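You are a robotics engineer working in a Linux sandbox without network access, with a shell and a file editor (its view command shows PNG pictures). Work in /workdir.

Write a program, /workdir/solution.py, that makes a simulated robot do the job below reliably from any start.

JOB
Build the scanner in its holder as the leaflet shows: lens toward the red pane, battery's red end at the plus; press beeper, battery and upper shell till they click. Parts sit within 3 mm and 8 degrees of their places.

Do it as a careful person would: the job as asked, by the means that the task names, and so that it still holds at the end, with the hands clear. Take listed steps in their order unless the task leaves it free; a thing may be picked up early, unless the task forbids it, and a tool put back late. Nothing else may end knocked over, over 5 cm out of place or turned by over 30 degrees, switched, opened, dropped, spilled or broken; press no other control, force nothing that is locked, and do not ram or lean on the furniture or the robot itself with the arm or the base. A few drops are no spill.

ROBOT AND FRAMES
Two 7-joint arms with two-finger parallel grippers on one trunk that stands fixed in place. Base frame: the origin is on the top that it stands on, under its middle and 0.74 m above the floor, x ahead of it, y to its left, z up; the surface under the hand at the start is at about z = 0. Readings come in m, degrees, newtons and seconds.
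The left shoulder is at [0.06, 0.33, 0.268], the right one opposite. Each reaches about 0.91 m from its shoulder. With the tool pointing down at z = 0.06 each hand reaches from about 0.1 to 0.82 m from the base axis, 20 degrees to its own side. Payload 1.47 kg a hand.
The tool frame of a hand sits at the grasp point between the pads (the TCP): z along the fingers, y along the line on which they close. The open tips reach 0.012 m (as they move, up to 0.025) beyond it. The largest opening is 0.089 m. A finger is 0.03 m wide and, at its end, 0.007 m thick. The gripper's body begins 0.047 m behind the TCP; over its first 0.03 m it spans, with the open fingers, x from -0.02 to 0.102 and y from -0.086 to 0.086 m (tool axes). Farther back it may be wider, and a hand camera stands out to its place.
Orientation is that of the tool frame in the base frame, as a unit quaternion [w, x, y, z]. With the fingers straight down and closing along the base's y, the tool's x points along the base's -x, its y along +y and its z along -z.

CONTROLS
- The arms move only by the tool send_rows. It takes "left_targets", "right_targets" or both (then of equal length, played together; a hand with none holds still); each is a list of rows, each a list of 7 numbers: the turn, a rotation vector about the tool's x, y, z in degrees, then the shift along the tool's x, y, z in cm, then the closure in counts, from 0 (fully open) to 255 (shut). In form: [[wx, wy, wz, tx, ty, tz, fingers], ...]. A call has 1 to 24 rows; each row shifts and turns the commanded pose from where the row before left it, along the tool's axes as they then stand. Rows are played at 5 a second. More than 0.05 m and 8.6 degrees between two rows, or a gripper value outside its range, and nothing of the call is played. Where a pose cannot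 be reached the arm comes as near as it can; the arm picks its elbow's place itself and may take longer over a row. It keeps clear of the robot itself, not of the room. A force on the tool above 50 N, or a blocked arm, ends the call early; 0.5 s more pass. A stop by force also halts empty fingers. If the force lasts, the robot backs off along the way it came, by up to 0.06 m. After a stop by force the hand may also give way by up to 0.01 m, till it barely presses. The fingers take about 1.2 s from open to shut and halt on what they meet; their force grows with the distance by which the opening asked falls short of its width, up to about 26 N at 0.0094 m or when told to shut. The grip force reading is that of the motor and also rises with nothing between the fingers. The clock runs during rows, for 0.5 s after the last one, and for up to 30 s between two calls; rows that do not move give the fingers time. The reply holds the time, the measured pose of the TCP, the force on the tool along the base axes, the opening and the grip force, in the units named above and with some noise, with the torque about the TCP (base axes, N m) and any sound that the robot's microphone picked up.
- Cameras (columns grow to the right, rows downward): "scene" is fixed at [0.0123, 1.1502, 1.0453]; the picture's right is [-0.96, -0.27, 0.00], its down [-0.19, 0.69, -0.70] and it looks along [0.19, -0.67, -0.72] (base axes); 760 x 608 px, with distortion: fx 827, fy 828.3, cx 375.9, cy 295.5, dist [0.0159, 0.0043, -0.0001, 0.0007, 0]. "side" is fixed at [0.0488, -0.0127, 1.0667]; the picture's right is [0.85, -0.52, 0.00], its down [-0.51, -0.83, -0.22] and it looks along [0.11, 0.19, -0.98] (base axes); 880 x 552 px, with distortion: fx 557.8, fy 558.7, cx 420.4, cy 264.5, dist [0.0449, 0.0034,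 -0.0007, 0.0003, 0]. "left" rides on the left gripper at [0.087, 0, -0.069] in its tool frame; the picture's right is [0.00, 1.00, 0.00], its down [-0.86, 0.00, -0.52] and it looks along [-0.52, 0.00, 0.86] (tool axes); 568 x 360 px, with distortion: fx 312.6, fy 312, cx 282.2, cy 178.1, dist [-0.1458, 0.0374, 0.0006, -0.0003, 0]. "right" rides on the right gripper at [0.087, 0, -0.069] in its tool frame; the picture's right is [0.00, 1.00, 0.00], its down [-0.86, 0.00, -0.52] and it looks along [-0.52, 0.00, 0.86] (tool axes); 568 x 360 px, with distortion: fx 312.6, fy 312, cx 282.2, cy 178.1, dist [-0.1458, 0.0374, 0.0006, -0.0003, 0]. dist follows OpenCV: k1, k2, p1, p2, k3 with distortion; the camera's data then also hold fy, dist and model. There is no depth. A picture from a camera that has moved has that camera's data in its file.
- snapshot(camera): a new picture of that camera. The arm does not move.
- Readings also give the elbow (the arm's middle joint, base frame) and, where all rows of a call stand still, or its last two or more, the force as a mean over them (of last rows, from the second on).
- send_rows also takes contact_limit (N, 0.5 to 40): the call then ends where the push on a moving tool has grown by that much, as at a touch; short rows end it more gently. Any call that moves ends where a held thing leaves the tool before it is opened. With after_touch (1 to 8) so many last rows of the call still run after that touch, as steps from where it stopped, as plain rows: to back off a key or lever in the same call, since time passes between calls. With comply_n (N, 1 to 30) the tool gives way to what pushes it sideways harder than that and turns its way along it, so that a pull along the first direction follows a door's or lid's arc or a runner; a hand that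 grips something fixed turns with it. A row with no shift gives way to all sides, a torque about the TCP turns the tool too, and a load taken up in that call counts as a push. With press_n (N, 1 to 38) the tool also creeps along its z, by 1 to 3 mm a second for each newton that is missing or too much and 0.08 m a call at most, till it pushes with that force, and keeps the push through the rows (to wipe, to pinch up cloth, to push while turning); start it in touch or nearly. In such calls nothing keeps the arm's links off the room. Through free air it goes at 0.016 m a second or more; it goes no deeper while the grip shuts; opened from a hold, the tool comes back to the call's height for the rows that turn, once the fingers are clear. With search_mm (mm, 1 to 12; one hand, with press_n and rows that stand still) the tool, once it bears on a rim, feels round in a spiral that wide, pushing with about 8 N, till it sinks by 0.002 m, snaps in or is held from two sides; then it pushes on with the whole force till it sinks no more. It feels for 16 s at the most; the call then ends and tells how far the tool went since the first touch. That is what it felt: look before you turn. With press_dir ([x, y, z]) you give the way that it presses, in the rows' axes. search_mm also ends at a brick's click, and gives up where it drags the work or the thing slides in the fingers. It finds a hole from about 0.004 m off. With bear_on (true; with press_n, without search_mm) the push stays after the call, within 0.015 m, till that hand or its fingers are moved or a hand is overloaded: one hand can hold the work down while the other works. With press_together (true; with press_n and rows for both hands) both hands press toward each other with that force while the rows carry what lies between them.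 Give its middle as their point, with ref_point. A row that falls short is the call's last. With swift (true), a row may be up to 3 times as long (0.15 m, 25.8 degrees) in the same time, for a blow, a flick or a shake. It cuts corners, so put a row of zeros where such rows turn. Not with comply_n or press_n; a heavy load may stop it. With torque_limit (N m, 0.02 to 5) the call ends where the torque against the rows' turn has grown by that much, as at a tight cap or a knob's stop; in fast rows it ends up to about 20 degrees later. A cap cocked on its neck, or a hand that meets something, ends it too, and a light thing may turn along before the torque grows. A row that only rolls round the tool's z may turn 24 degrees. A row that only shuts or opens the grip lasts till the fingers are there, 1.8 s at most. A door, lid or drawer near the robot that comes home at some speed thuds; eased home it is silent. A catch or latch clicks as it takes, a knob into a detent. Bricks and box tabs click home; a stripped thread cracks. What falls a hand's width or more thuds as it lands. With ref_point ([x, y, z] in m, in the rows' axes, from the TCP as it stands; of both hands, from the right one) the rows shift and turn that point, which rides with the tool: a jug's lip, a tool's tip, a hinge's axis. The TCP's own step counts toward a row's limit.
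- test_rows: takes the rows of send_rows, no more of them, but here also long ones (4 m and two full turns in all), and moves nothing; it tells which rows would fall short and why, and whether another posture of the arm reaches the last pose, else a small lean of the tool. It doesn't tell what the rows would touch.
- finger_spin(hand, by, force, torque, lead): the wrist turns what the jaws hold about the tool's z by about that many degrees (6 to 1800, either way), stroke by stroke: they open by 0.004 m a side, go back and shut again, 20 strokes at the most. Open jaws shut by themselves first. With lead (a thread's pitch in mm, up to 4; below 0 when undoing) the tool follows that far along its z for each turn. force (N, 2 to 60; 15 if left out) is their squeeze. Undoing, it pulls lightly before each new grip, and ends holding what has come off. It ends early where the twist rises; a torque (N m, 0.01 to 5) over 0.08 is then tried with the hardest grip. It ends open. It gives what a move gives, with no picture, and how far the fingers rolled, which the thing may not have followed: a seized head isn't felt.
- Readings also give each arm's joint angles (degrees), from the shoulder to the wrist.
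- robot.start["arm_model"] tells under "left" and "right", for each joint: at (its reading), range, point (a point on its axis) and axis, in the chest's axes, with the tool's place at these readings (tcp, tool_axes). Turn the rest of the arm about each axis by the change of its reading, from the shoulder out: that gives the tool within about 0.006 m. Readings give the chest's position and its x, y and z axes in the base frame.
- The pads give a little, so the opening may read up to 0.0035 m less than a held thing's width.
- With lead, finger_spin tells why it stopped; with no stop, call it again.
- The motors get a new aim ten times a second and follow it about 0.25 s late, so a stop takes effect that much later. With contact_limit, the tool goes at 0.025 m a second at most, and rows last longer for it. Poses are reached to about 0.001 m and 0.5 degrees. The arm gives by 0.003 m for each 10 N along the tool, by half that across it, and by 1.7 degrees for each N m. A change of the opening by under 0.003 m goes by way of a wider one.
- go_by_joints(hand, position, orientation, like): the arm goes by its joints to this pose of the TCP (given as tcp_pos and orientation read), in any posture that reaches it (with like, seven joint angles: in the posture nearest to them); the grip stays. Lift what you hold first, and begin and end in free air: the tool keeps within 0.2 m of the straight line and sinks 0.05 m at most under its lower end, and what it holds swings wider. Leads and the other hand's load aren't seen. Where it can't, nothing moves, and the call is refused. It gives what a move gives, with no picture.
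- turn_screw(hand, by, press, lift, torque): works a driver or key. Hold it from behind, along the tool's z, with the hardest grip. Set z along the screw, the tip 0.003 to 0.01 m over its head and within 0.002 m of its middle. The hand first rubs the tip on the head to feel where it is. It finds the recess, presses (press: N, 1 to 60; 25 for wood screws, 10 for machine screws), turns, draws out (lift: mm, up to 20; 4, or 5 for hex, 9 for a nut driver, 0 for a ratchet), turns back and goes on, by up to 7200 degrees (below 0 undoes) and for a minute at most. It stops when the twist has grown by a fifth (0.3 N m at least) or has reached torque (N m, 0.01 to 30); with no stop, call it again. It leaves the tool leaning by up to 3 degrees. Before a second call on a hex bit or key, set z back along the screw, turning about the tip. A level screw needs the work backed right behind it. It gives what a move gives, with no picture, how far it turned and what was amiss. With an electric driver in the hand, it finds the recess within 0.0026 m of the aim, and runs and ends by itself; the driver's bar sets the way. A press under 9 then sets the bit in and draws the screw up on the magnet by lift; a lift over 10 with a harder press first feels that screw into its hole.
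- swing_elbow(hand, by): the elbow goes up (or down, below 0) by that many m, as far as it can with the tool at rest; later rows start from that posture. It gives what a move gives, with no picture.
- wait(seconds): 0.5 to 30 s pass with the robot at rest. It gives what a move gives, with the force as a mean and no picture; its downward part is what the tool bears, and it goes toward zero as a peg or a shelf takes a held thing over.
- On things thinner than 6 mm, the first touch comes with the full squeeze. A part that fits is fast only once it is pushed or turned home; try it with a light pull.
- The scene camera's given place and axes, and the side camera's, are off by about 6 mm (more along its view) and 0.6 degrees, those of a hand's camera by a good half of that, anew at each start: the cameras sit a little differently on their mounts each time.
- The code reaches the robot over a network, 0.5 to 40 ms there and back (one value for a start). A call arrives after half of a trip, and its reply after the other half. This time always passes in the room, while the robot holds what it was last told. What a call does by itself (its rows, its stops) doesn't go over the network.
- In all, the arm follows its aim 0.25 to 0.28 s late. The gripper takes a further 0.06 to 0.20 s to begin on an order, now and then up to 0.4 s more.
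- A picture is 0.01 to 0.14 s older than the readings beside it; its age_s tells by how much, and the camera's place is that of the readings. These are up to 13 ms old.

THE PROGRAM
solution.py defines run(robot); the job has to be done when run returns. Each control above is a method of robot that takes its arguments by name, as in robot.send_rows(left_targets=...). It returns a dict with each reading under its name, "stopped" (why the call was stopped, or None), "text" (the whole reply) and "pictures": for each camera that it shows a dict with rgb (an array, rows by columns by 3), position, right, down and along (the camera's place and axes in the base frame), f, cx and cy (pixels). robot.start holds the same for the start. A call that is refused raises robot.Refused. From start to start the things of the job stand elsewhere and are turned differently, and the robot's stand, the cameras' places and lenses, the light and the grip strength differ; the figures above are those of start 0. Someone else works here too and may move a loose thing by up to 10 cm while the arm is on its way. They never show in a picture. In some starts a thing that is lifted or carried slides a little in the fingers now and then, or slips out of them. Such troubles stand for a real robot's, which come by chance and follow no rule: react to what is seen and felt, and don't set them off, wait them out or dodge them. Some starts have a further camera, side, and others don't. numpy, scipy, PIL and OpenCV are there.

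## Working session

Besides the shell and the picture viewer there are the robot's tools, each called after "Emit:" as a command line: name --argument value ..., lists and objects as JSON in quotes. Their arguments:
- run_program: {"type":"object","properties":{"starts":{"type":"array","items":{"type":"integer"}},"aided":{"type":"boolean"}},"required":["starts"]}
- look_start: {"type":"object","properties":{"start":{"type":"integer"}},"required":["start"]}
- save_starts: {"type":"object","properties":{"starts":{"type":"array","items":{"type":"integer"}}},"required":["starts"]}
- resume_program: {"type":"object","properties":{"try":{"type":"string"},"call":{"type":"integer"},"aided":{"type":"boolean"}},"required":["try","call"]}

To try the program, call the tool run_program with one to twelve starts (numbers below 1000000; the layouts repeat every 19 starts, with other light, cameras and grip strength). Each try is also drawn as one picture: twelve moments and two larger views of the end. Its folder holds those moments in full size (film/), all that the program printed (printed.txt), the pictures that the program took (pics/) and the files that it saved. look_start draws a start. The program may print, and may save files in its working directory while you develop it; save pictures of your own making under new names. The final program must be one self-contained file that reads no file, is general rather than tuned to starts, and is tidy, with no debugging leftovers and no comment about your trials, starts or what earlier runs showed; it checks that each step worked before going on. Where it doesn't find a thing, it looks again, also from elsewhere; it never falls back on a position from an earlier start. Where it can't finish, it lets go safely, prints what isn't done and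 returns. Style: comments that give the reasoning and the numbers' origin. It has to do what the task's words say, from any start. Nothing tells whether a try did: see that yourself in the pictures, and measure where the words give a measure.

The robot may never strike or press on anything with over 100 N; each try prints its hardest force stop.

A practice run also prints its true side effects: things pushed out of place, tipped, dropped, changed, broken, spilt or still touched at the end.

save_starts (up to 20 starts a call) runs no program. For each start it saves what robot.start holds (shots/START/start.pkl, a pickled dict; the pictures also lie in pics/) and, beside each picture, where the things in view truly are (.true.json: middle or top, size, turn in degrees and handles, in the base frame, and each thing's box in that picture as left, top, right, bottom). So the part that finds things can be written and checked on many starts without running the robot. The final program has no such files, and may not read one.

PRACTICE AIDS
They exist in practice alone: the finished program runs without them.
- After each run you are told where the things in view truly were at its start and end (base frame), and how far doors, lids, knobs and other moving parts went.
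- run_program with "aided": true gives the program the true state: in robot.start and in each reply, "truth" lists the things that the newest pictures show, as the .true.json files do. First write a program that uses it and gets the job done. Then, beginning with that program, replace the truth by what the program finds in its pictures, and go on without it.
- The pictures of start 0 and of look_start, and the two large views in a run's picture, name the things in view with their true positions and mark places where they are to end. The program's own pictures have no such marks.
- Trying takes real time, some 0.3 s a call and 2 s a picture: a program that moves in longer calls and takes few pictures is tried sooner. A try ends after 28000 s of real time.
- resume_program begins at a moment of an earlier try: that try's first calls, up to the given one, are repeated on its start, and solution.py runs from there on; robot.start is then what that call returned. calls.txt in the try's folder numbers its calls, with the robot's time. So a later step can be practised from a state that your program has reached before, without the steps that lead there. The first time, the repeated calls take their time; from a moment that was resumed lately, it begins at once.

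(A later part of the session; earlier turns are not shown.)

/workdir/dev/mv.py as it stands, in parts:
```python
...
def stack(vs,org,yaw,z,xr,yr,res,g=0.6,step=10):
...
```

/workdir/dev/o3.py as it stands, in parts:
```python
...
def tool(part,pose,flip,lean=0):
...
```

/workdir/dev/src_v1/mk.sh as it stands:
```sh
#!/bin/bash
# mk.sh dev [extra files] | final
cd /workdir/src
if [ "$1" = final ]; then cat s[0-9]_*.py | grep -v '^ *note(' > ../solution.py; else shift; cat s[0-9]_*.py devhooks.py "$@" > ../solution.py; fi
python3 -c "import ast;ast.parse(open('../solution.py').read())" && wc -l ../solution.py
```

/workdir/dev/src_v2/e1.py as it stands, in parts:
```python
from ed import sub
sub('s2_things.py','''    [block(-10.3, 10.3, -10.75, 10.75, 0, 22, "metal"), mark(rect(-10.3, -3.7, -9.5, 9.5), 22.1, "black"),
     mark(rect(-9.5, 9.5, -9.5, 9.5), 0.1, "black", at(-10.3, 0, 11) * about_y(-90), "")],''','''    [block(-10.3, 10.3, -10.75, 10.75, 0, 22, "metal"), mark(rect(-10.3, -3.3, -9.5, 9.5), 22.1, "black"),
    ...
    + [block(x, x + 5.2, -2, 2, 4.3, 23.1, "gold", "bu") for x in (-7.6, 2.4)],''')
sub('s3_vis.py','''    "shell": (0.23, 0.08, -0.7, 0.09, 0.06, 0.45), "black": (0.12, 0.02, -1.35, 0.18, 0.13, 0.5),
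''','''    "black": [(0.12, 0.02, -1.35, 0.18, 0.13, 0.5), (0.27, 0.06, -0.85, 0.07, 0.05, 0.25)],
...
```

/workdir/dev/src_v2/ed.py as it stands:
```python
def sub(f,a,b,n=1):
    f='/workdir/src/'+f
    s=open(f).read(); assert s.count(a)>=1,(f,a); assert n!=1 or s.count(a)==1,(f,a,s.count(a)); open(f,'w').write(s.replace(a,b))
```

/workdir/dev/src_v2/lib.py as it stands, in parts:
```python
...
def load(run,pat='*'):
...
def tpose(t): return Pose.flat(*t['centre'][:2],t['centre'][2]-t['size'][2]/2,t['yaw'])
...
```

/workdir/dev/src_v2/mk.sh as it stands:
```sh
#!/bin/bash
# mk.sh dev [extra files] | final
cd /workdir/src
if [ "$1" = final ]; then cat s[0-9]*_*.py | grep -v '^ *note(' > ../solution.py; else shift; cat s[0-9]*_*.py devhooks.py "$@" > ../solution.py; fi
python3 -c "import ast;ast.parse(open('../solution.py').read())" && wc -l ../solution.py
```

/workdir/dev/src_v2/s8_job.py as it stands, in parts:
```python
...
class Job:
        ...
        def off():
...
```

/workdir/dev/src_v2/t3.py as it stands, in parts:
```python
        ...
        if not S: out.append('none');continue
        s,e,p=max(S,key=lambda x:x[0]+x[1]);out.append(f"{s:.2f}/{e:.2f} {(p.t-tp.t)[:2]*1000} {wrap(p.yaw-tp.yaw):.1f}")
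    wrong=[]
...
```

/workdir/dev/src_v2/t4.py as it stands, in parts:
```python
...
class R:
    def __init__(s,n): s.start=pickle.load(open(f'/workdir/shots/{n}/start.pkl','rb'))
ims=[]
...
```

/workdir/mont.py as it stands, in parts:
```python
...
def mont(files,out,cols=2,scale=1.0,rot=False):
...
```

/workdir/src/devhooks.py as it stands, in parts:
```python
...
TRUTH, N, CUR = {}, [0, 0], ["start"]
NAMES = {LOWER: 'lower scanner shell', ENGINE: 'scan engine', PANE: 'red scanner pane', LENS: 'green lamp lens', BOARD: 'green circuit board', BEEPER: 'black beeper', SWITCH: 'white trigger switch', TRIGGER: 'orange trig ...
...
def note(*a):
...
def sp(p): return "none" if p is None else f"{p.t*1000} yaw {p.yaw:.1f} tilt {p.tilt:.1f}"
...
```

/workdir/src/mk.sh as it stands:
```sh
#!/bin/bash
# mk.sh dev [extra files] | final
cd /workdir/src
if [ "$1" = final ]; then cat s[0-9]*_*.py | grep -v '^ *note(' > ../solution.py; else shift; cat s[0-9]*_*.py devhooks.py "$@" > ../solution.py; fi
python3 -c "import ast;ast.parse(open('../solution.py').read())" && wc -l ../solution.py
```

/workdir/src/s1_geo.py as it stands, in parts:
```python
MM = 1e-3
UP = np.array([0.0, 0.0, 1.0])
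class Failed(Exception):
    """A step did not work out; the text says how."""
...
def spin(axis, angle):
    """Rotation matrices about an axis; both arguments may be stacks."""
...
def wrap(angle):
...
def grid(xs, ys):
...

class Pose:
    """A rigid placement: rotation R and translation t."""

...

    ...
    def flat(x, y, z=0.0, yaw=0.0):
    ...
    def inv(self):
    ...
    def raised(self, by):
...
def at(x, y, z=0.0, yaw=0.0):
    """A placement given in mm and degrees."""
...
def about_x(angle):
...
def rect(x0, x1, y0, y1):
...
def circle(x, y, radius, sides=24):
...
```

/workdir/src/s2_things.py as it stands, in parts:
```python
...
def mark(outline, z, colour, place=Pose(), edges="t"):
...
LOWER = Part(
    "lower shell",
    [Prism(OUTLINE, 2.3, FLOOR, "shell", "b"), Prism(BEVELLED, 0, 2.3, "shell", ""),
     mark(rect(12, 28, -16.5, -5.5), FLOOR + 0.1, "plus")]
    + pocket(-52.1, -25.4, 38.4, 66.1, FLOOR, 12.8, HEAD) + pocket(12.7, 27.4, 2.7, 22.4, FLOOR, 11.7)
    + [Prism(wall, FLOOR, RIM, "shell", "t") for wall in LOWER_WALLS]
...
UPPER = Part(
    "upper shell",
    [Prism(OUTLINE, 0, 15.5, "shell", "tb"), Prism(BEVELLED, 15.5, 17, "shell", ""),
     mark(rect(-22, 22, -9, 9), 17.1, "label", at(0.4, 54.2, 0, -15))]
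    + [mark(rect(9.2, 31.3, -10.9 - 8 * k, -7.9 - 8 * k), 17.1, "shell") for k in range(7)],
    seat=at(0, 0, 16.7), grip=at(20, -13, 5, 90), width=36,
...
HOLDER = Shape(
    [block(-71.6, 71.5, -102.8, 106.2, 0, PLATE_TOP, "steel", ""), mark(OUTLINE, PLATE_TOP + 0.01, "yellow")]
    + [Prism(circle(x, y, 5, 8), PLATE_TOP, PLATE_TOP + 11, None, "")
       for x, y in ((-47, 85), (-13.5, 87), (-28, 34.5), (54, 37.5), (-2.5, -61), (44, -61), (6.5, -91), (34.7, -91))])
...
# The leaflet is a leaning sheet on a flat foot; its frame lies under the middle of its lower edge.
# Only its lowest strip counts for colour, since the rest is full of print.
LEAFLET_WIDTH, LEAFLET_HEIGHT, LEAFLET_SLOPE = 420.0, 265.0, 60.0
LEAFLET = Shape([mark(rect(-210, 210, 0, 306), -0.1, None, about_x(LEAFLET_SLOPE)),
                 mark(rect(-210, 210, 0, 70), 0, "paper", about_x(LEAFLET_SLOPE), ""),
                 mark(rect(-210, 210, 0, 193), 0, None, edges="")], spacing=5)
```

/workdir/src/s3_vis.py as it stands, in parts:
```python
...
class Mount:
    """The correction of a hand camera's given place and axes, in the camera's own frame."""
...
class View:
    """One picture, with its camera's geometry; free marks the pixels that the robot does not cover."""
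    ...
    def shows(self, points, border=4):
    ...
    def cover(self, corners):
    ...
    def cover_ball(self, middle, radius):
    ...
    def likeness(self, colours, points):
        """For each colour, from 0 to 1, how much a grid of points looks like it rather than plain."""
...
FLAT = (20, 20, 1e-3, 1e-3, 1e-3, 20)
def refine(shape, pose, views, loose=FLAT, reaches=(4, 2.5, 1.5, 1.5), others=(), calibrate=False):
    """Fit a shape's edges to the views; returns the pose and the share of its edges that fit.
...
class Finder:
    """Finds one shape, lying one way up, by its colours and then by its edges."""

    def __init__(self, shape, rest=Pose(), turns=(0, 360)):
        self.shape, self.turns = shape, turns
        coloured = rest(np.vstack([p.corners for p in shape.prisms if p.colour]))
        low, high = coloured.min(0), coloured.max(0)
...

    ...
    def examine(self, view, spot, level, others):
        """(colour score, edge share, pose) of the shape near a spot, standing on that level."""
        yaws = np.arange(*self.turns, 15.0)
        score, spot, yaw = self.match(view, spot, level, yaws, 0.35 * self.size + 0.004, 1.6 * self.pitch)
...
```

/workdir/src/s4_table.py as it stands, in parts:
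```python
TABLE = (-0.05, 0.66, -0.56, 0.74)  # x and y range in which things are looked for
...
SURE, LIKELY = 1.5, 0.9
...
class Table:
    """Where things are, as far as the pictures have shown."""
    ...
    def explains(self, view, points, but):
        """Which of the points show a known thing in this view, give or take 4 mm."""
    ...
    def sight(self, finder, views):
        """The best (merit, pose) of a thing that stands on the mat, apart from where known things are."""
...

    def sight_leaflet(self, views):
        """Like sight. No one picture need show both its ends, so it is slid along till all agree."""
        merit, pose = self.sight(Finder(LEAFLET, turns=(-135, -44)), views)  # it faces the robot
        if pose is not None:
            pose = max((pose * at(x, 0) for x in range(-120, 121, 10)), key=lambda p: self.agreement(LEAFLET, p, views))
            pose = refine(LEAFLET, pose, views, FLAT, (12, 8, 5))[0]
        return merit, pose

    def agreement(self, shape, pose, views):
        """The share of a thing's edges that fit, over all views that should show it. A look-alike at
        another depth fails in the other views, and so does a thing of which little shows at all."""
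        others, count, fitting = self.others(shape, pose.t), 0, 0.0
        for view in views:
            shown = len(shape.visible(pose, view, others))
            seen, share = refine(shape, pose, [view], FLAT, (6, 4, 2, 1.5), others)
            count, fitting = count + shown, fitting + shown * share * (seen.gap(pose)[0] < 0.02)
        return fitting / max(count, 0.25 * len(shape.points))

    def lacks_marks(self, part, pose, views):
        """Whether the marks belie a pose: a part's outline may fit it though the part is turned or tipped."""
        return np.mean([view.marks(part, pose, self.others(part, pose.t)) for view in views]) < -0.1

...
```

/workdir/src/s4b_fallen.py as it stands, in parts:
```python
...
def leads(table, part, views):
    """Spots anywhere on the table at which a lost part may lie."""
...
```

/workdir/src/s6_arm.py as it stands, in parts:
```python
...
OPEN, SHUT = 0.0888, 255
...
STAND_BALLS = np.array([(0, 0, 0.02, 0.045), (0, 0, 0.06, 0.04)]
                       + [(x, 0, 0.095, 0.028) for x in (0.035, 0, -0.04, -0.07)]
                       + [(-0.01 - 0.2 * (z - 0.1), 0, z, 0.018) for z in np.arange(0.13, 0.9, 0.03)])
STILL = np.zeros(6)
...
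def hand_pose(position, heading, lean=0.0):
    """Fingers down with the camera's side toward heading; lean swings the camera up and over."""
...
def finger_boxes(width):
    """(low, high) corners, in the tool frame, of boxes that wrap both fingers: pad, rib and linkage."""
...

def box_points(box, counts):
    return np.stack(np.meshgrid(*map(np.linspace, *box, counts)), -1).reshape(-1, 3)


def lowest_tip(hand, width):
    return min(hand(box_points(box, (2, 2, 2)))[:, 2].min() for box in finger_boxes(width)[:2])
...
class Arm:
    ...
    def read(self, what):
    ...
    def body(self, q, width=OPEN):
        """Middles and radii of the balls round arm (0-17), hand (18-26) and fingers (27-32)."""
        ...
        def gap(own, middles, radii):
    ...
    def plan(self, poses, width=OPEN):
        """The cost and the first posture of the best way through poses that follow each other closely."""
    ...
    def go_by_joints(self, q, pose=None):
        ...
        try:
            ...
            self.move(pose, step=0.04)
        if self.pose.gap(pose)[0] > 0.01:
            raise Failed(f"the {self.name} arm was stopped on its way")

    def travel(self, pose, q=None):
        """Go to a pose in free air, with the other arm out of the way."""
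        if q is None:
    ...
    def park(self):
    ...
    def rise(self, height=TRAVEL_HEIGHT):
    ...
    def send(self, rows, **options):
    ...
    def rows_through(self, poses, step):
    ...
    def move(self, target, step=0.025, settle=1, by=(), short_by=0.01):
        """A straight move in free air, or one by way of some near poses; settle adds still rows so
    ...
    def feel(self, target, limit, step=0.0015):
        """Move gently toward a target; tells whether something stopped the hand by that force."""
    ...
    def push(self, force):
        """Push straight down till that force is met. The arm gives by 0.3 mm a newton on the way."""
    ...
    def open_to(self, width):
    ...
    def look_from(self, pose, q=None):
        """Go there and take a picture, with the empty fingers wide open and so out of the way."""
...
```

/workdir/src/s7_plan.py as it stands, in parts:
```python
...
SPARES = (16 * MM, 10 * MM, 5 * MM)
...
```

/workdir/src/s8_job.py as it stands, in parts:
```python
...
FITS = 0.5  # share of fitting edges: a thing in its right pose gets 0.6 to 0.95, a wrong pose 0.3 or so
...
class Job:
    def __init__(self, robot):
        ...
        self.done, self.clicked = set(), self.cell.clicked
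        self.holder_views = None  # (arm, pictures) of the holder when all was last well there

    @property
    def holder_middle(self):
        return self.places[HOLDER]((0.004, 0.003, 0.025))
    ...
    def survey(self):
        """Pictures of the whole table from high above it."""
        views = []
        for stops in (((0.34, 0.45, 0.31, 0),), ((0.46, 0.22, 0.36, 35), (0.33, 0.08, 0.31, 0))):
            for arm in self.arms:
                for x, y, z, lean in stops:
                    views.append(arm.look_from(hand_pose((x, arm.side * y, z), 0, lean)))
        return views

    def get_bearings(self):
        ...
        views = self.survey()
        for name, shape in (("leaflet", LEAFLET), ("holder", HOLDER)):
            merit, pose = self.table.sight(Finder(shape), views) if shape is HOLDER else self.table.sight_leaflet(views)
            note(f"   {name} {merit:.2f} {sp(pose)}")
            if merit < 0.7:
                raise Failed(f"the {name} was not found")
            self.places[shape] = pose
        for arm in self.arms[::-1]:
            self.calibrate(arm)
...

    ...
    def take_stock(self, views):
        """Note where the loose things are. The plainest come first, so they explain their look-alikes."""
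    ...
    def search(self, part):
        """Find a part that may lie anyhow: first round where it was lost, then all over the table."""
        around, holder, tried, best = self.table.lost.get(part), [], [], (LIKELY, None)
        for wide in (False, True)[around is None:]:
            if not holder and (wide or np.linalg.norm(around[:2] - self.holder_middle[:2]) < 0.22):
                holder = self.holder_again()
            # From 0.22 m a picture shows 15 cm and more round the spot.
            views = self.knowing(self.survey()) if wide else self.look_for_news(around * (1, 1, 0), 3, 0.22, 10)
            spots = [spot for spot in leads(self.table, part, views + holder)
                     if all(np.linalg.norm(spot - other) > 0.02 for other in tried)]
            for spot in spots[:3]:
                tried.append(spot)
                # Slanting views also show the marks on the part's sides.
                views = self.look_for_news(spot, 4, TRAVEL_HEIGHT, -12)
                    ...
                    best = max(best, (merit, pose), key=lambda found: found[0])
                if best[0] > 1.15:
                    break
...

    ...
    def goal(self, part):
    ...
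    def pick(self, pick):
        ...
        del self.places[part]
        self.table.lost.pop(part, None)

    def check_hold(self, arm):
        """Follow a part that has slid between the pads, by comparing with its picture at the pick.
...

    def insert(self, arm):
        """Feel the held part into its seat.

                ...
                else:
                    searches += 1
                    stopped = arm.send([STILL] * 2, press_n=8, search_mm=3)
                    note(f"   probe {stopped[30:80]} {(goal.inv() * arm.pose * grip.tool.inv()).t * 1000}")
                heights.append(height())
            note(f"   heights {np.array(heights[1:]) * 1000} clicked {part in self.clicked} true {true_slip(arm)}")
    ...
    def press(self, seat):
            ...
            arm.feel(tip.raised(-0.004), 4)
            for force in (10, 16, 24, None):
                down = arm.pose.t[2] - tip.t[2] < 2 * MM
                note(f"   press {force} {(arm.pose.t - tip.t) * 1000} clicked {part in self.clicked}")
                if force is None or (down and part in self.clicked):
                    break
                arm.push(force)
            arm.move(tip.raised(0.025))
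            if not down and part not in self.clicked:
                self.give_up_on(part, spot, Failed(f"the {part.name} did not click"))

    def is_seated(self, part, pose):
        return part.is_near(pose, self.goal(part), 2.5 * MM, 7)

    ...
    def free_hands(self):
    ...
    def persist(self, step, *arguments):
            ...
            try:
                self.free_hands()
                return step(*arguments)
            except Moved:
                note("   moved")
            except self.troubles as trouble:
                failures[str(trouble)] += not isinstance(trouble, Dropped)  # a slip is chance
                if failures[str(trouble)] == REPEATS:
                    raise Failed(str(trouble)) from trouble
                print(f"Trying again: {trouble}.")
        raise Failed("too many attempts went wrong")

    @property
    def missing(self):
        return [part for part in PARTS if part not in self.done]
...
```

```bash
cat > /tmp/e.py <<'E'
from ed import sub
import re
s=open('/workdir/src/s4_table.py').read()
a=s.index('    def sight_leaflet'); b=s.index('    def agreement')
s=s[:a]+'''    def sight_leaflet(self, views):
        """(edge share, pose) of the leaflet, which faces the robot from the far half of the table.

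        No one picture need show all of it, so all such places are rated over all views: by the paper
        15 mm inside its lower and side edges, less that 15 mm outside them.
        """
        probes = [[(x, inset, 0) for x in range(-190, 191, 38)]
                  + [(side * (LEAFLET_WIDTH / 2 - inset), y, 0) for side in (1, -1) for y in range(30, 300, 50)]
                  for inset in (15, -15)]
        probes = about_x(LEAFLET_SLOPE)(np.array(probes) * MM)
        places = box_points([(0.36, -0.35, -130), (0.64, 0.55, -50)], (20, 37, 17))
        points = np.einsum("nij,skj->snki", spin(UP, places[:, 2]), probes) + places[:, None] * (1, 1, 0)
        score = 0
        for view in views:
            inner, outer = (view.likeness(["paper"], side)["paper"] for side in points)
            score = score + ((inner - outer) * view.shows(points).all(0)).sum(1)
        x, y, yaw = places[np.argmax(score)]
        pose = refine(LEAFLET, Pose.flat(x, y, 0, yaw), views, FLAT, (16, 12, 8, 5))[0]
        return self.agreement(LEAFLET, pose, views), pose

'''+s[b:]
open('/workdir/src/s4_table.py','w').write(s)
sub('s3_vis.py','''    def __init__(self, shape, rest=Pose(), turns=(0, 360)):
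        self.shape, self.turns = shape, turns
''','''    def __init__(self, shape, rest=Pose()):
        self.shape = shape
''')
sub('s3_vis.py','np.arange(*self.turns, 15.0)','np.arange(0, 360, 15.0)')
sub('s2_things.py','''# Only its lowest strip counts for colour, since the rest is full of print.
''','')
sub('s2_things.py','''                 mark(rect(-210, 210, 0, 70), 0, "paper", about_x(LEAFLET_SLOPE), ""),
''','')
# box_points belongs with the geometry
s=open('/workdir/src/s6_arm.py').read()
blk='''def box_points(box, counts):
    return np.stack(np.meshgrid(*map(np.linspace, *box, counts)), -1).reshape(-1, 3)


'''
sub('s6_arm.py',blk,'')
sub('s1_geo.py','class Pose:',blk+'class Pose:')
E
cd /workdir/src; python3 - < /tmp/e.py && cat > t1.py <<'E'
from lib import *
import lib
class R:
    Refused=KeyError
    def __init__(s,n): s.start=pickle.load(open(f'/workdir/shots/{n}/start.pkl','rb'))
lib.note=lambda *a:None
only='L' in sys.argv
for run in [a for a in sys.argv[1:] if a!='L']:
    V=(load(run,'survey') or load(run,'start'));fix={v.arm:v.mount.fix for v in V};tr=V[5].d['truth'];V=V[:6];TRUTH.clear();TRUTH.update(tr);t0=time.time();out=[]
    job=Job(R(int(run.split('start')[1])%19));_s=job.table.sight
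    def rep(sh,m,p):
        t=TRUTH.get(NAMES.get(sh,'leaflet' if sh is LEAFLET else ''));bad=''
        if t and p:
            tp=tpose(t)*(at(0,-96.5) if sh is LEAFLET else Pose());per=getattr(sh,'period',360)
            if np.linalg.norm((p.t-tp.t)[:2])>.015 or (per>30 and abs((p.yaw-tp.yaw+per/2)%per-per/2)>8): bad=f'XX({p.t[0]:.2f},{p.t[1]:.2f},{wrap(p.yaw-tp.yaw):.0f})'
            if sh is LEAFLET: bad+=f' {(p.t-tp.t)[:2]*1000} {wrap(p.yaw-tp.yaw):.1f}'
        out.append(f"{getattr(sh,'name','')[-6:]} {m:.2f}{bad}");return m,p
    job.table.sight=lambda f,v:rep(f.shape,*_s(f,v))
    job.places[LEAFLET]=rep(LEAFLET,*job.table.sight_leaflet(V))[1]
    if not only:
        job.places[HOLDER]=job.table.sight(Finder(HOLDER),V)[1]
        for v in V: v.mount.fix=fix[v.arm]
        job.take_stock(V)
    print(run,round(time.time()-t0,1),'s',' |'.join(out),flush=True)
E
python3 t1.py L $(cd ../runs; ls -d 006_start4 011_start6 011_start9 019_* 020_* 025_* 026_start19 031_* 032_* 033_*)
```

```text
006_start4 1.5 s  0.99 [ 1.43 -2.61] -0.4
011_start6 1.4 s  0.83 [-2.36 -0.73] 0.2
011_start9 1.3 s  0.94 [ 2.22 -1.48] -0.0
019_start19 1.1 s  0.82 [ 0.58 -2.64] 0.0
019_start20 1.4 s  0.84 [4.91 0.26] -0.0
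019_start21 1.3 s  0.81 [-2.48  0.19] 0.6
019_start22 1.1 s  0.93 [-0.19  1.1 ] 0.3
019_start23 1.1 s  0.91 [ 0.52 -3.36] -0.4
019_start24 1.2 s  0.62 [-3.18  3.99] 0.2
019_start25 1.1 s  0.83 [-2.76  1.21] 0.4
019_start26 1.1 s  0.94 [ 3.01 -0.76] -0.0
019_start27 1.1 s  0.94 [-1.27 -2.23] 0.0
019_start28 1.1 s  0.90 [-0.37  0.07] -0.1
019_start29 1.2 s  0.87 [ 0.94 -0.12] 0.2
019_start30 1.4 s  0.94 [-0.68  2.3 ] 0.1
020_start19 1.4 s  0.82 [ 0.37 -2.46] 0.1
020_start20 1.1 s  0.79 [ 5.6  -0.32] -0.0
020_start29 1.1 s  0.89 [ 0.79 -0.02] 0.1
025_start29 1.1 s  0.89 [0.76 0.1 ] 0.2
025_start31 1.1 s  0.90 [2.17 1.86] -0.2
025_start32 1.2 s  0.81 [-1.73 -2.57] 0.6
025_start33 1.4 s  0.94 [-0.31  3.58] -0.3
025_start34 1.2 s  0.95 [1.58 0.71] 0.2
025_start35 1.2 s  0.82 [ 1.1  -0.24] 0.1
026_start19 1.2 s  0.82 [ 0.52 -2.42] 0.1
031_start19 1.2 s  0.80 [ 0.66 -2.51] 0.0
031_start20 1.2 s  0.82 [4.95 0.48] -0.0
032_start29 1.4 s  0.89 [ 0.9  -0.31] 0.1
032_start31 1.4 s  0.90 [2.3  2.03] -0.2
032_start36 1.2 s  0.80 [2.34 3.44] -0.3
032_start37 1.1 s  0.64 [-5.92  9.56] -1.2
033_start38 1.1 s  0.78 [-4.44 -1.09] 0.0
033_start39 1.5 s  0.77 [-0.09 -1.36] 0.1
```

```bash
cat > /tmp/e.py <<'E'
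from ed import sub
J='s8_job.py'
sub(J,'''        self.holder_views = None  # (arm, pictures) of the holder when all was last well there
''','''        self.holder_views = None  # (arm, pictures) of the holder when all was last well there
        self.survey_shifts = itertools.cycle(((0, 0), (0.04, 15), (-0.04, -15)))  # outward (m) and turn
        self.searches = 0  # since a part was last taken
''')
sub(J,'''        """Pictures of the whole table from high above it."""
        views = []
''','''        """Pictures of the whole table from high above it, each time from a little elsewhere."""
        (shift, turn), views = next(self.survey_shifts), []
''')
sub(J,'''                    views.append(arm.look_from(hand_pose((x, arm.side * y, z), 0, lean)))
''','''                    views.append(arm.look_from(hand_pose((x, arm.side * (y + shift), z), arm.side * turn, lean)))
''')
sub(J,'''        for name, shape in (("leaflet", LEAFLET), ("holder", HOLDER)):
            merit, pose = self.table.sight(Finder(shape), views) if shape is HOLDER else self.table.sight_leaflet(views)
            note(f"   {name} {merit:.2f} {sp(pose)}")
            if merit < 0.7:
                raise Failed(f"the {name} was not found")
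            self.places[shape] = pose
''','''        share, pose = self.table.sight_leaflet(views)
        note(f"   leaflet {share:.2f} {sp(pose)}")
        if share < FITS:
            raise Failed("the leaflet was not found")
        self.places[LEAFLET] = pose
        merit, pose = self.table.sight(Finder(HOLDER), views)
        note(f"   holder {merit:.2f} {sp(pose)}")
        if merit < LIKELY:
            raise Failed("the holder was not found")
        self.places[HOLDER] = pose
''')
sub(J,'''        around, holder, tried, best = self.table.lost.get(part), [], [], (LIKELY, None)
''','''        around, holder, tried, best = self.table.lost.get(part), [], [], (LIKELY, None)
        # If the last find did not lead to a hold, it takes a better one to end the search early.
        enough, self.searches = 1.05 + 0.1 * self.searches, self.searches + 1
''')
sub(J,'best[0] > 1.15','best[0] > enough',2)
sub(J,'''        self.table.lost.pop(part, None)
''','''        self.table.lost.pop(part, None)
        self.searches = 0
''')
sub(J,'''    def insert(self, arm):
''','''    def feel_round(self, arm, place, radius):
        """Rub the held part round on what it has landed on, so that it drops in where it fits."""
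        if arm.load.part not in (LOWER, UPPER):
            arm.send([STILL] * 2, press_n=8, search_mm=3)
            return
        # That push would tilt a long shell in the fingers and slide it off. It gets a lighter one, in
        # four loops of that radius (mm), and turns a little too: half a degree is 0.8 mm at its ends.
        t = np.arange(1, 25) / 24
        loops = radius * abs(np.sin(np.pi * t)) ** 0.7 * np.exp(2j * np.pi * (4 * t + self.cell.random.random()))
        poses = [place * at(xy.real, xy.imag, 0, turn) for xy, turn in zip(loops, 0.5 * np.sin(6 * np.pi * t))]
        arm.send(arm.rows_through([pose * arm.load.tool for pose in poses], 0.01), press_n=3)

    def insert(self, arm):
''')
sub(J,'''                    searches += 1
                    stopped = arm.send([STILL] * 2, press_n=8, search_mm=3)
                    note(f"   probe {stopped[30:80]} {(goal.inv() * arm.pose * grip.tool.inv()).t * 1000}")
''','''                    self.feel_round(arm, goal.raised(heights[-1]), 1.7 + 0.5 * searches)
                    searches += 1
                    note(f"   probe {(goal.inv() * arm.pose * grip.tool.inv()).t * 1000}")
''')
sub(J,'''            for force in (10, 16, 24, None):
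                down = arm.pose.t[2] - tip.t[2] < 2 * MM
                note(f"   press {force} {(arm.pose.t - tip.t) * 1000} clicked {part in self.clicked}")
                if force is None or (down and part in self.clicked):
                    break
                arm.push(force)
            arm.move(tip.raised(0.025))
            if not down and part not in self.clicked:
                self.give_up_on(part, spot, Failed(f"the {part.name} did not click"))
''','''            for force in (10, 16, 24, None):
                height = arm.pose.t[2] - tip.t[2]
                note(f"   press {force} {(arm.pose.t - tip.t) * 1000} clicked {part in self.clicked}")
                if force is None or (height < 2 * MM and part in self.clicked) or height > part.guided:
                    break
                arm.push(force)
            arm.move(tip.raised(0.025))
            if height > 4 * MM:
                break  # it lies on something, and pressing elsewhere would only wedge it
        if height > 2 * MM and part not in self.clicked:
            self.give_up_on(part, spot, Failed(f"the {part.name} did not click"))
''')
sub(J,'''        self.free_hands()
        for arm in self.arms:
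            arm.park()


def run(robot):
    job = Job(robot)
    for step in (job.build, lambda: job.persist(job.withdraw)):
        try:
            step()
        except Failed as trouble:
            print(f"Stopped: {trouble}.")
''','''        """Take the empty hands well clear of the work."""
        for arm in self.arms:
            self.persist(arm.park)

    def let_go(self):
        """The last resort for a part that could not be set down elsewhere: lower it where it is."""
        for arm in self.arms:
            if arm.load:
                arm.feel(arm.pose.raised(-arm.pose.t[2]), 3, step=0.006)
                arm.open_to(arm.width + SPARES[1])
                arm.rise()


def run(robot):
    job = Job(robot)
    for step in (job.build, job.withdraw, job.let_go):
        try:
            step()
        except job.troubles as trouble:
            print(f"Stopped: {trouble}.")
''')
sub('s6_arm.py','''        if self.pose.gap(pose)[0] > 0.01:
            raise Failed(f"the {self.name} arm was stopped on its way")

    def travel''','''        if self.pose.gap(pose)[0] > 0.01:
            self.barred.append(pose)
            raise Failed(f"the {self.name} arm was stopped on its way")

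    def travel''')
E
cd /workdir/src; python3 - < /tmp/e.py && ./mk.sh dev && grep -n "barred" s*.py && python3 t1.py $(cd ../runs; ls -d 019_* 025_start3[1-5] 032_start3[67] 033_*) | cut -c1-220
```

```text
2149 ../solution.py
s6_arm.py:77:        self.barred = []  # poses that looked good but were out of reach or gave no hold
s6_arm.py:170:        barred = any(np.less(poses[-1].gap(pose), (0.005, 8)).all() for pose in self.barred)
s6_arm.py:171:        if barred or not np.isfinite(cost).any():
s6_arm.py:252:            self.barred.append(pose)
s6_arm.py:295:            self.barred.append(target)
s8_job.py:195:            arm.barred.append(target)
s8_job.py:373:                arm.barred.clear()
019_start19 19.9 s  0.82 [ 0.58 -2.64] 0.0 | 1.73 | 1.61 | shell 1.47 | shell 1.63 |rigger 1.61 | board 0.89 |switch 1.22 |engine 1.21 |beeper 1.45
019_start20 16.0 s  0.84 [4.91 0.26] -0.0 | 1.72 | 1.62 | shell 1.69 | shell 1.52 |rigger 1.67 | board 1.14 |switch 1.37 |engine 1.31 |beeper 1.47
019_start21 11.0 s  0.81 [-2.48  0.19] 0.6 | 1.71 | 1.64 | shell 1.68 | shell 1.51 |rigger 1.67 | board 1.21 |switch 1.37 |engine 1.22 |beeper 1.53
019_start22 17.2 s  0.93 [-0.19  1.1 ] 0.3 | 1.67 | 1.61 | shell 1.72 | shell 1.48 |rigger 1.55 | board 1.22 |switch 1.40 |engine 0.93 |beeper 1.48
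019_start23 20.2 s  0.91 [ 0.52 -3.36] -0.4 | 1.70 | 1.53 | shell 1.44 | shell 1.41 |rigger 1.34 | board 1.24 |switch 1.45 |engine 1.16 |beeper 1.46
019_start24 15.4 s  0.62 [-3.18  3.99] 0.2 | 1.75 | 1.63 | shell 1.62 | shell 1.45 |rigger 1.70 | board 1.21 |switch 1.31 |engine 1.18 |beeper 1.51
019_start25 14.8 s  0.83 [-2.76  1.21] 0.4 | 1.80 | 1.61 | shell 1.74 | shell 1.46 |rigger 1.67 | board 1.38 |switch 1.39 |engine 1.28 |beeper 1.48
019_start26 17.1 s  0.94 [ 3.01 -0.76] -0.0 | 1.73 | 1.58 | shell 1.55 | shell 1.30 |rigger 1.56 | board 1.20 |switch 1.37XX(0.45,-0.10,167) |engine 1.20 |beeper 1.46
019_start27 14.7 s  0.94 [-1.27 -2.23] 0.0 | 1.73 | 1.53 | shell 1.72 | shell 1.44 |rigger 1.59 | board 1.22 |switch 1.46 |engine 1.06 |beeper 1.51
019_start28 15.4 s  0.90 [-0.37  0.07] -0.1 | 1.73 | 1.63 | shell 1.55 | shell 1.52 |rigger 1.65 | board 1.17 |switch 1.27 |engine 1.21 |beeper 1.47
019_start29 13.7 s  0.87 [ 0.94 -0.12] 0.2 | 1.77 | 1.63 | shell 1.69 | shell 1.52 |rigger 1.68 | board 1.14 |switch 1.43 |engine 1.09 |beeper 1.55
019_start30 19.7 s  0.94 [-0.68  2.3 ] 0.1 | 1.75 | 1.57 | shell 1.65 | shell 1.56 |rigger 1.61 | board 1.34 |switch 1.49 |engine 1.27 |beeper 1.50
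025_start31 17.8 s  0.90 [2.17 1.86] -0.2 | 1.73 | 1.51 | shell 1.69 | shell 1.47 |rigger 1.65 | board 1.16 |switch 1.41XX(0.15,-0.11,-9) |engine 1.26 |beeper 1.46
025_start32 15.6 s  0.81 [-1.73 -2.57] 0.6 | 1.64 | 1.58 | shell 1.71 | shell 1.58 |rigger 1.59 | board 1.28 |switch 1.34XX(0.43,-0.03,171) |engine 1.15 |beeper 1.50
025_start33 11.6 s  0.94 [-0.31  3.58] -0.3 | 1.71 | 1.60 | shell 1.68 | shell 1.51 |rigger 1.65 | board 1.30 |switch 1.55 |engine 1.21 |beeper 1.53
025_start34 21.0 s  0.95 [1.58 0.71] 0.2 | 1.72 | 1.58 | shell 1.22 | shell 1.46 |rigger 1.47 | board 1.38 |switch 1.47 |engine 1.00 |beeper 1.45
025_start35 19.2 s  0.82 [ 1.1  -0.24] 0.1 | 1.68 | 1.48 | shell 1.64 | shell 1.42 |rigger 1.46 | board 1.03 |switch 1.29 |engine 0.96 |beeper 1.45
032_start36 19.9 s  0.80 [2.34 3.44] -0.3 | 1.63 | 1.50 | shell 1.54 | shell 1.54 |rigger 1.61 | board 1.45 |switch 1.40 |engine 1.10 |beeper 1.50
032_start37 20.7 s  0.64 [-5.92  9.56] -1.2 | 1.80 | 1.57 | shell 1.74 | shell 1.34 |rigger 1.62 | board 1.10 |switch 1.23 |engine 1.05XX(0.06,0.72,58) |beeper 1.38
033_start38 19.0 s  0.78 [-4.44 -1.09] 0.0 | 1.86 | 1.60 | shell 1.66 | shell 1.59 |rigger 1.62 | board 1.05 |switch 1.28XX(0.18,-0.07,171) |engine 1.20 |beeper 1.41
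033_start39 19.3 s  0.77 [-0.09 -1.36] 0.1 | 1.61 | 1.57 | shell 1.63 | shell 1.43 |rigger 1.63 | board 1.02 |switch 1.39 |engine 1.17 |beeper 1.43
```

```bash
cd /workdir; grep "stock scan" runs/032_start37/log.txt; python3 dev/show.py 032_start37 3 0.9 0.8 0,568,0,360 1 2 3 4 5 6
```

```text
   stock scan engine    1.07 [ 50.21 726.47   0.  ] yaw 51.8 tilt 0.0 <err [-415.95  563.27    0.05] yaw 58.8 tilt 0>
```

View /tmp/a.png

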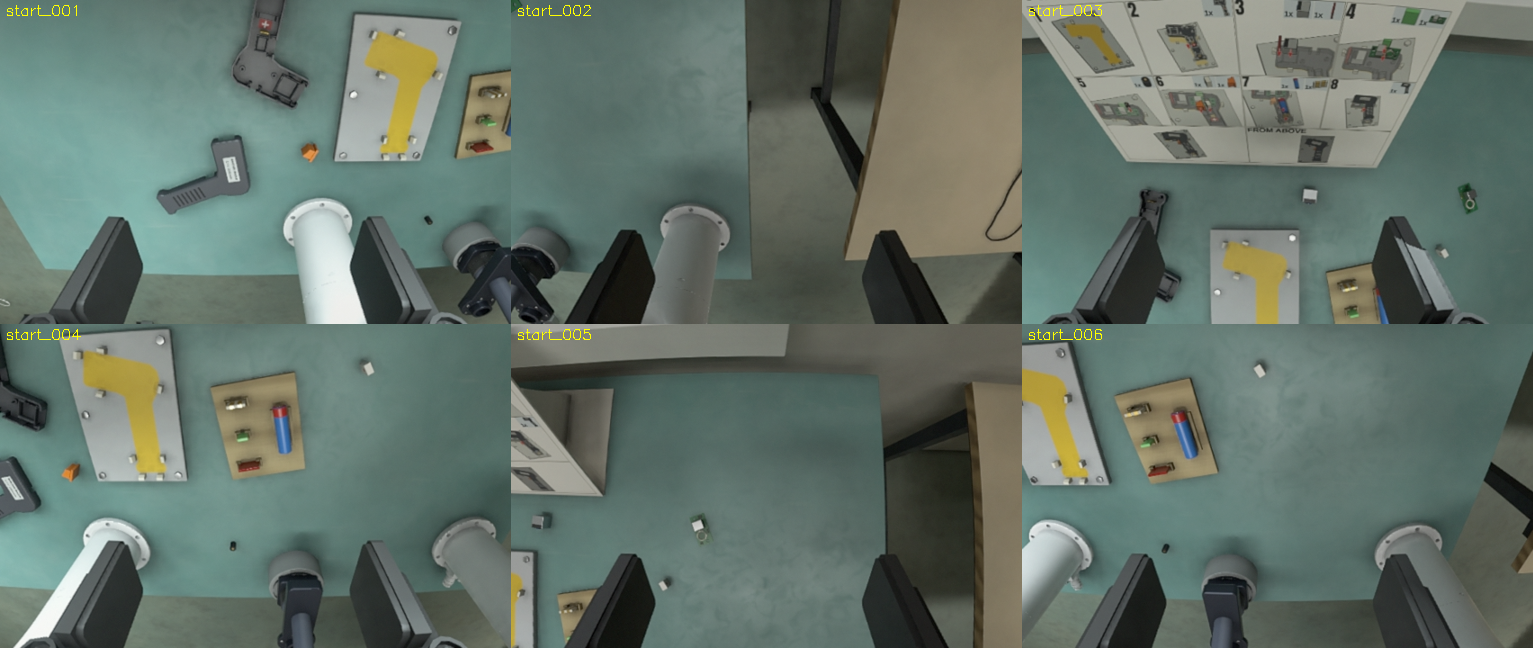

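```bash
cat > /tmp/e.py <<'E'
from ed import sub
J='s8_job.py'
sub(J,'''arm.side * turn, lean)))
        return views
''','''arm.side * turn, lean)))
        for view in views:
            view.free = ndimage.minimum_filter(view.free, 21)  # uncalibrated, the fingers' masks are 10 px off
        return views
''')
sub(J,'''            spots = [spot for spot in leads(self.table, part, views + holder)
                     if all(np.linalg.norm(spot - other) > 0.02 for other in tried)]
            for spot in spots[:3]:
                tried.append(spot)
''','''            merit, upright = self.table.sight(Finder(part), views) if wide else (0, None)
            spots = [upright(part.middle)] if merit > LIKELY else []
            for spot in [*spots, *leads(self.table, part, views + holder)]:
                if len(tried) >= 3 + 4 * wide or any(np.linalg.norm(spot - other) < 0.02 for other in tried):
                    continue
                tried.append(spot)
''')
E
cd /workdir/src; python3 - < /tmp/e.py && ./mk.sh dev && sed -i 's/V=V\[:6\];TRUTH/V=V[:6];[setattr(v,"free",ndimage.minimum_filter(v.free,21)) for v in V];TRUTH/' t1.py && python3 t1.py 032_start37 019_start19 019_start22 025_start35 | cut -c1-220; sed -n '/def search/,/# Handling/p' s8_job.py
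```

```text
2153 ../solution.py
032_start37 16.0 s  0.64 [-5.92  9.56] -1.2 | 1.80 | 1.59 | shell 1.74 | shell 1.34 |rigger 1.62 | board 1.10 |switch 1.19 |engine 0.95 |beeper 1.45
019_start19 18.3 s  0.82 [ 0.64 -2.63] -0.0 | 1.73 | 1.62 | shell 1.20XX(0.18,0.48,116) | shell 0.58XX(0.38,0.60,-115) |rigger 1.47 | board 0.91 |switch 1.23 |engine 1.21 |beeper 1.43
019_start22 21.0 s  0.93 [-0.19  1.1 ] 0.3 | 1.67 | 1.61 | shell 1.72 | shell 1.45 |rigger 1.55 | board 1.22 |switch 1.40 |engine 0.94 |beeper 1.48
025_start35 22.6 s  0.82 [ 1.1  -0.24] 0.1 | 1.68 | 1.48 | shell 1.62 | shell 1.44 |rigger 1.46 | board 1.05 |switch 1.29 |engine 0.96 |beeper 1.45
    def search(self, part):
        """Find a part that may lie anyhow: first round where it was lost, then all over the table."""
        around, holder, tried, best = self.table.lost.get(part), [], [], (LIKELY, None)
        # If the last find did not lead to a hold, it takes a better one to end the search early.
        enough, self.searches = 1.05 + 0.1 * self.searches, self.searches + 1
        for wide in (False, True)[around is None:]:
            if not holder and (wide or np.linalg.norm(around[:2] - self.holder_middle[:2]) < 0.22):
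                holder = self.holder_again()
            # From 0.22 m a picture shows 15 cm and more round the spot.
            views = self.knowing(self.survey()) if wide else self.look_for_news(around * (1, 1, 0), 3, 0.22, 10)
            merit, upright = self.table.sight(Finder(part), views) if wide else (0, None)
            spots = [upright(part.middle)] if merit > LIKELY else []
            for spot in [*spots, *leads(self.table, part, views + holder)]:
                if len(tried) >= 3 + 4 * wide or any(np.linalg.norm(spot - other) < 0.02 for other in tried):
                    continue
                tried.append(spot)
                # Slanting views also show the marks on the part's sides.
                views = self.look_for_news(spot, 4, TRAVEL_HEIGHT, -12)
                if len(views) > 1:
                    near = self.table.floor(spot) == PLATE_TOP * MM
                    merit, pose = locate(self.table, part, views + holder * near, spot, self.cell.random)
                    note(f"   search {part.name} at {spot * 1000} views {len(views)} {merit:.2f} {sp(pose)} {versus(part, pose)}")
                    best = max(best, (merit, pose), key=lambda found: found[0])
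                if best[0] > enough:
                    break
            if best[0] > enough:
                break
        if best[1] is None:
            raise Failed(f"the {part.name} was not found")
        self.places[part] = self.table.foot_first(part, best[1])

    # Handling
```

```bash
cd /workdir; python3 dev/show.py 019_start19 3 0.9 0.8 0,568,0,360 1 3 5; cd src; cat > t23.py <<'E'
from lib import *
# coverage of the survey: how many views show each spot (z = 0.01)
V=load('033_start38','start')[:6]
for v in V: v.free=ndimage.minimum_filter(v.free,21)
xy=grid(np.arange(-0.05,0.7,0.002),np.arange(-0.6,0.8,0.002));P=np.dstack([xy,np.full(xy.shape[:2],0.01)])
n=sum(v.shows(P).astype(int) for v in V);im=cv2.applyColorMap(np.uint8(np.clip(n*60,0,255)),cv2.COLORMAP_VIRIDIS)
import json
for k in range(19):
    for t in pickle.load(open(f'/workdir/shots/{k}/start.pkl','rb')).get('truth',[]) or [x for f in glob.glob(f'/workdir/shots/{k}/pics/*.true.json') for x in (lambda j:j if isinstance(j,list) else j.get('things',[]))(json.load(open(f)))]:
        c=t['centre'];cv2.circle(im,(int((c[0]+.05)/.002),int((c[1]+.6)/.002)),40 if 'shell' in t['name'] else 4,(0,0,255) if 'shell' in t['name'] else (255,255,255),1)
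a=cv2.imread('/tmp/a.png');im=np.ascontiguousarray(im.transpose(1,0,2)[::-1,::-1]);im=cv2.resize(im,None,fx=1.5,fy=1.5)
o=np.zeros((a.shape[0]+im.shape[0],max(a.shape[1],im.shape[1]),3),np.uint8);o[:a.shape[0],:a.shape[1]]=a;o[a.shape[0]:,:im.shape[1]]=im;cv2.imwrite('/tmp/a.png',o)
E
python3 t23.py
```

```text
(no output)
```

View /tmp/a.png

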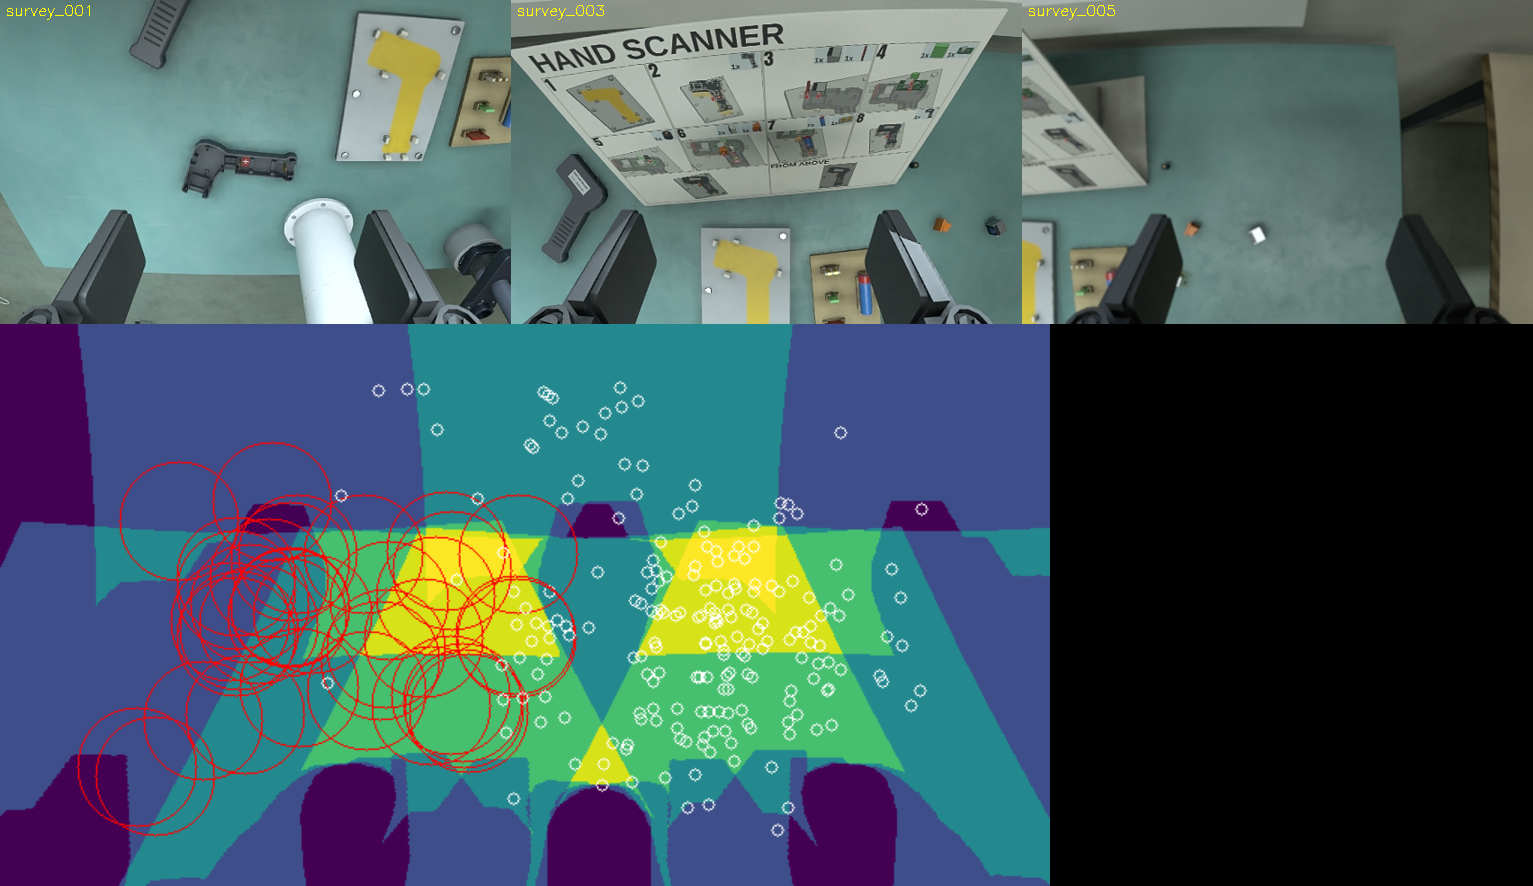

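```bash
cd /workdir/src; cat > t24.py <<'E'
from lib import *
import lib
lib.note=lambda *a:None
V=load('019_start19','survey')[:6]
for v in V: v.free=ndimage.minimum_filter(v.free,21)
T=Table();T.places[LEAFLET]=T.sight_leaflet(V)[1];f=Finder(UPPER);spots=[]
for v in V:
    p,k=f.spots(v,TABLE);e=T.explains(v,p,UPPER);spots+=[(a,v,b[:2],c) for a,b,c in zip(k,p,e)]
for k,v,s,e in sorted(spots,key=lambda x:-x[0])[:25]:
    sc,sh,pose=f.examine(v,s,0.,())
    print(v.name,e,f"{k:.2f}",s,f"{sc:.2f} {sh:.2f} {T.agreement(UPPER,pose,V):.2f}",sp(pose))
E
python3 t24.py; cat > t25.py <<'E'
from lib import *
import lib
lib.note=lambda *a:None
class R:
    Refused=KeyError
    def __init__(s,n): s.start=pickle.load(open(f'/workdir/shots/{n}/start.pkl','rb'))
job=Job(R(0));st=job.cell.reading
for arm in job.arms: arm.rest=arm.plan([hand_pose((0.26,0.53*arm.side,0.25),45*arm.side)])[1]
xy=grid(np.arange(-0.05,0.7,0.004),np.arange(-0.6,0.8,0.004));P=np.dstack([xy,np.full(xy.shape[:2],0.01)])
def view(arm,x,y,z,turn,lean):
    hand=hand_pose((x,arm.side*y,z),arm.side*turn,lean);c,q=arm.plan([hand])
    if q is None: print('no',arm.name,x,y,z,turn,lean);return 0
    v=View(st['pictures'][arm.name],Mount());v.given=hand*arm.hand_in_camera.inv();v.hand=hand
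    for box in finger_boxes(OPEN): v.cover(hand(box_points(box,(2,2,2))))
    for *m,r in np.vstack([STAND_BALLS]+[np.c_[a.body(q if a is arm else a.rest)][:18 if a is arm else None] for a in job.arms]): v.cover_ball(m,r+.004)
    v.free=ndimage.minimum_filter(v.free,21);print(arm.name,x,y,round(c,1),end=' | ')
    return v.shows(P)*(np.linalg.norm(P-v.pose.t,axis=-1)<0.58)
ims=[]
for S in eval(sys.argv[1]):
    n=sum(view(a,*s) for s in S for a in job.arms);print()
    im=cv2.applyColorMap(np.uint8(np.clip(n*60,0,255)),cv2.COLORMAP_VIRIDIS);cv2.rectangle(im,(20,33),(157,315),(0,0,255),1)
    ims.append(cv2.resize(np.ascontiguousarray(im.transpose(1,0,2)[::-1,::-1]),None,fx=2,fy=2,interpolation=0))
mont(ims,'/tmp/a.png',2)
E
python3 t25.py "[[(.34,.45,.31,0,0),(.46,.22,.36,0,35),(.33,.08,.31,0,0)],[(.34,.45,.31,0,0),(.46,.42,.32,0,18),(.46,.16,.36,0,35),(.36,.06,.31,0,5)],[(.34,.45,.31,0,0),(.48,.45,.32,0,12),(.46,.2,.36,0,35),(.40,.03,.31,0,5)],[(.32,.47,.31,0,0),(.48,.42,.32,0,15),(.46,.15,.34,0,30),(.33,.08,.31,0,0)]]"
```

```text
survey_001 False 0.34 [0.27 0.28] 0.37 0.21 0.20 [277.54 281.51  -0.  ] yaw 90.7 tilt 0.0
survey_005 True 0.32 [0.54 0.15] 0.03 0.00 0.24 [458.65 229.66   0.  ] yaw 105.0 tilt 0.0
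survey_004 False 0.31 [0.25 0.28] 0.28 0.15 0.16 [274.16 321.65  -0.  ] yaw -112.0 tilt 0.0
survey_006 False 0.31 [0.27 0.28] 0.36 0.21 0.22 [337.82 211.96   0.  ] yaw -83.3 tilt 0.0
survey_001 False 0.27 [0.19 0.52] 0.61 0.56 0.59 [179.07 477.11  -0.  ] yaw -5.9 tilt 0.0
survey_001 False 0.15 [0.41 0.57] 0.28 0.50 0.51 [418.41 576.33  -0.  ] yaw -122.0 tilt 0.0
survey_004 False 0.13 [0.39 0.22] 0.35 0.20 0.22 [341.72 216.87   0.  ] yaw -95.1 tilt 0.0
left 0.34 0.45 0.1 | right 0.34 0.45 0.1 | left 0.46 0.22 0.0 | right 0.46 0.22 0.0 | left 0.33 0.08 0.0 | right 0.33 0.08 0.0 | 
left 0.34 0.45 0.1 | right 0.34 0.45 0.1 | left 0.46 0.42 0.2 | right 0.46 0.42 0.2 | left 0.46 0.16 0.0 | right 0.46 0.16 0.0 | left 0.36 0.06 0.9 | right 0.36 0.06 0.9 | 
left 0.34 0.45 0.1 | right 0.34 0.45 0.1 | left 0.48 0.45 0.2 | right 0.48 0.45 0.2 | left 0.46 0.2 0.0 | right 0.46 0.2 0.0 | left 0.4 0.03 0.9 | right 0.4 0.03 0.9 | 
left 0.32 0.47 0.0 | right 0.32 0.47 0.0 | left 0.48 0.42 0.2 | right 0.48 0.42 0.2 | left 0.46 0.15 0.0 | right 0.46 0.15 0.0 | left 0.33 0.08 0.0 | right 0.33 0.08 0.0 | 
```

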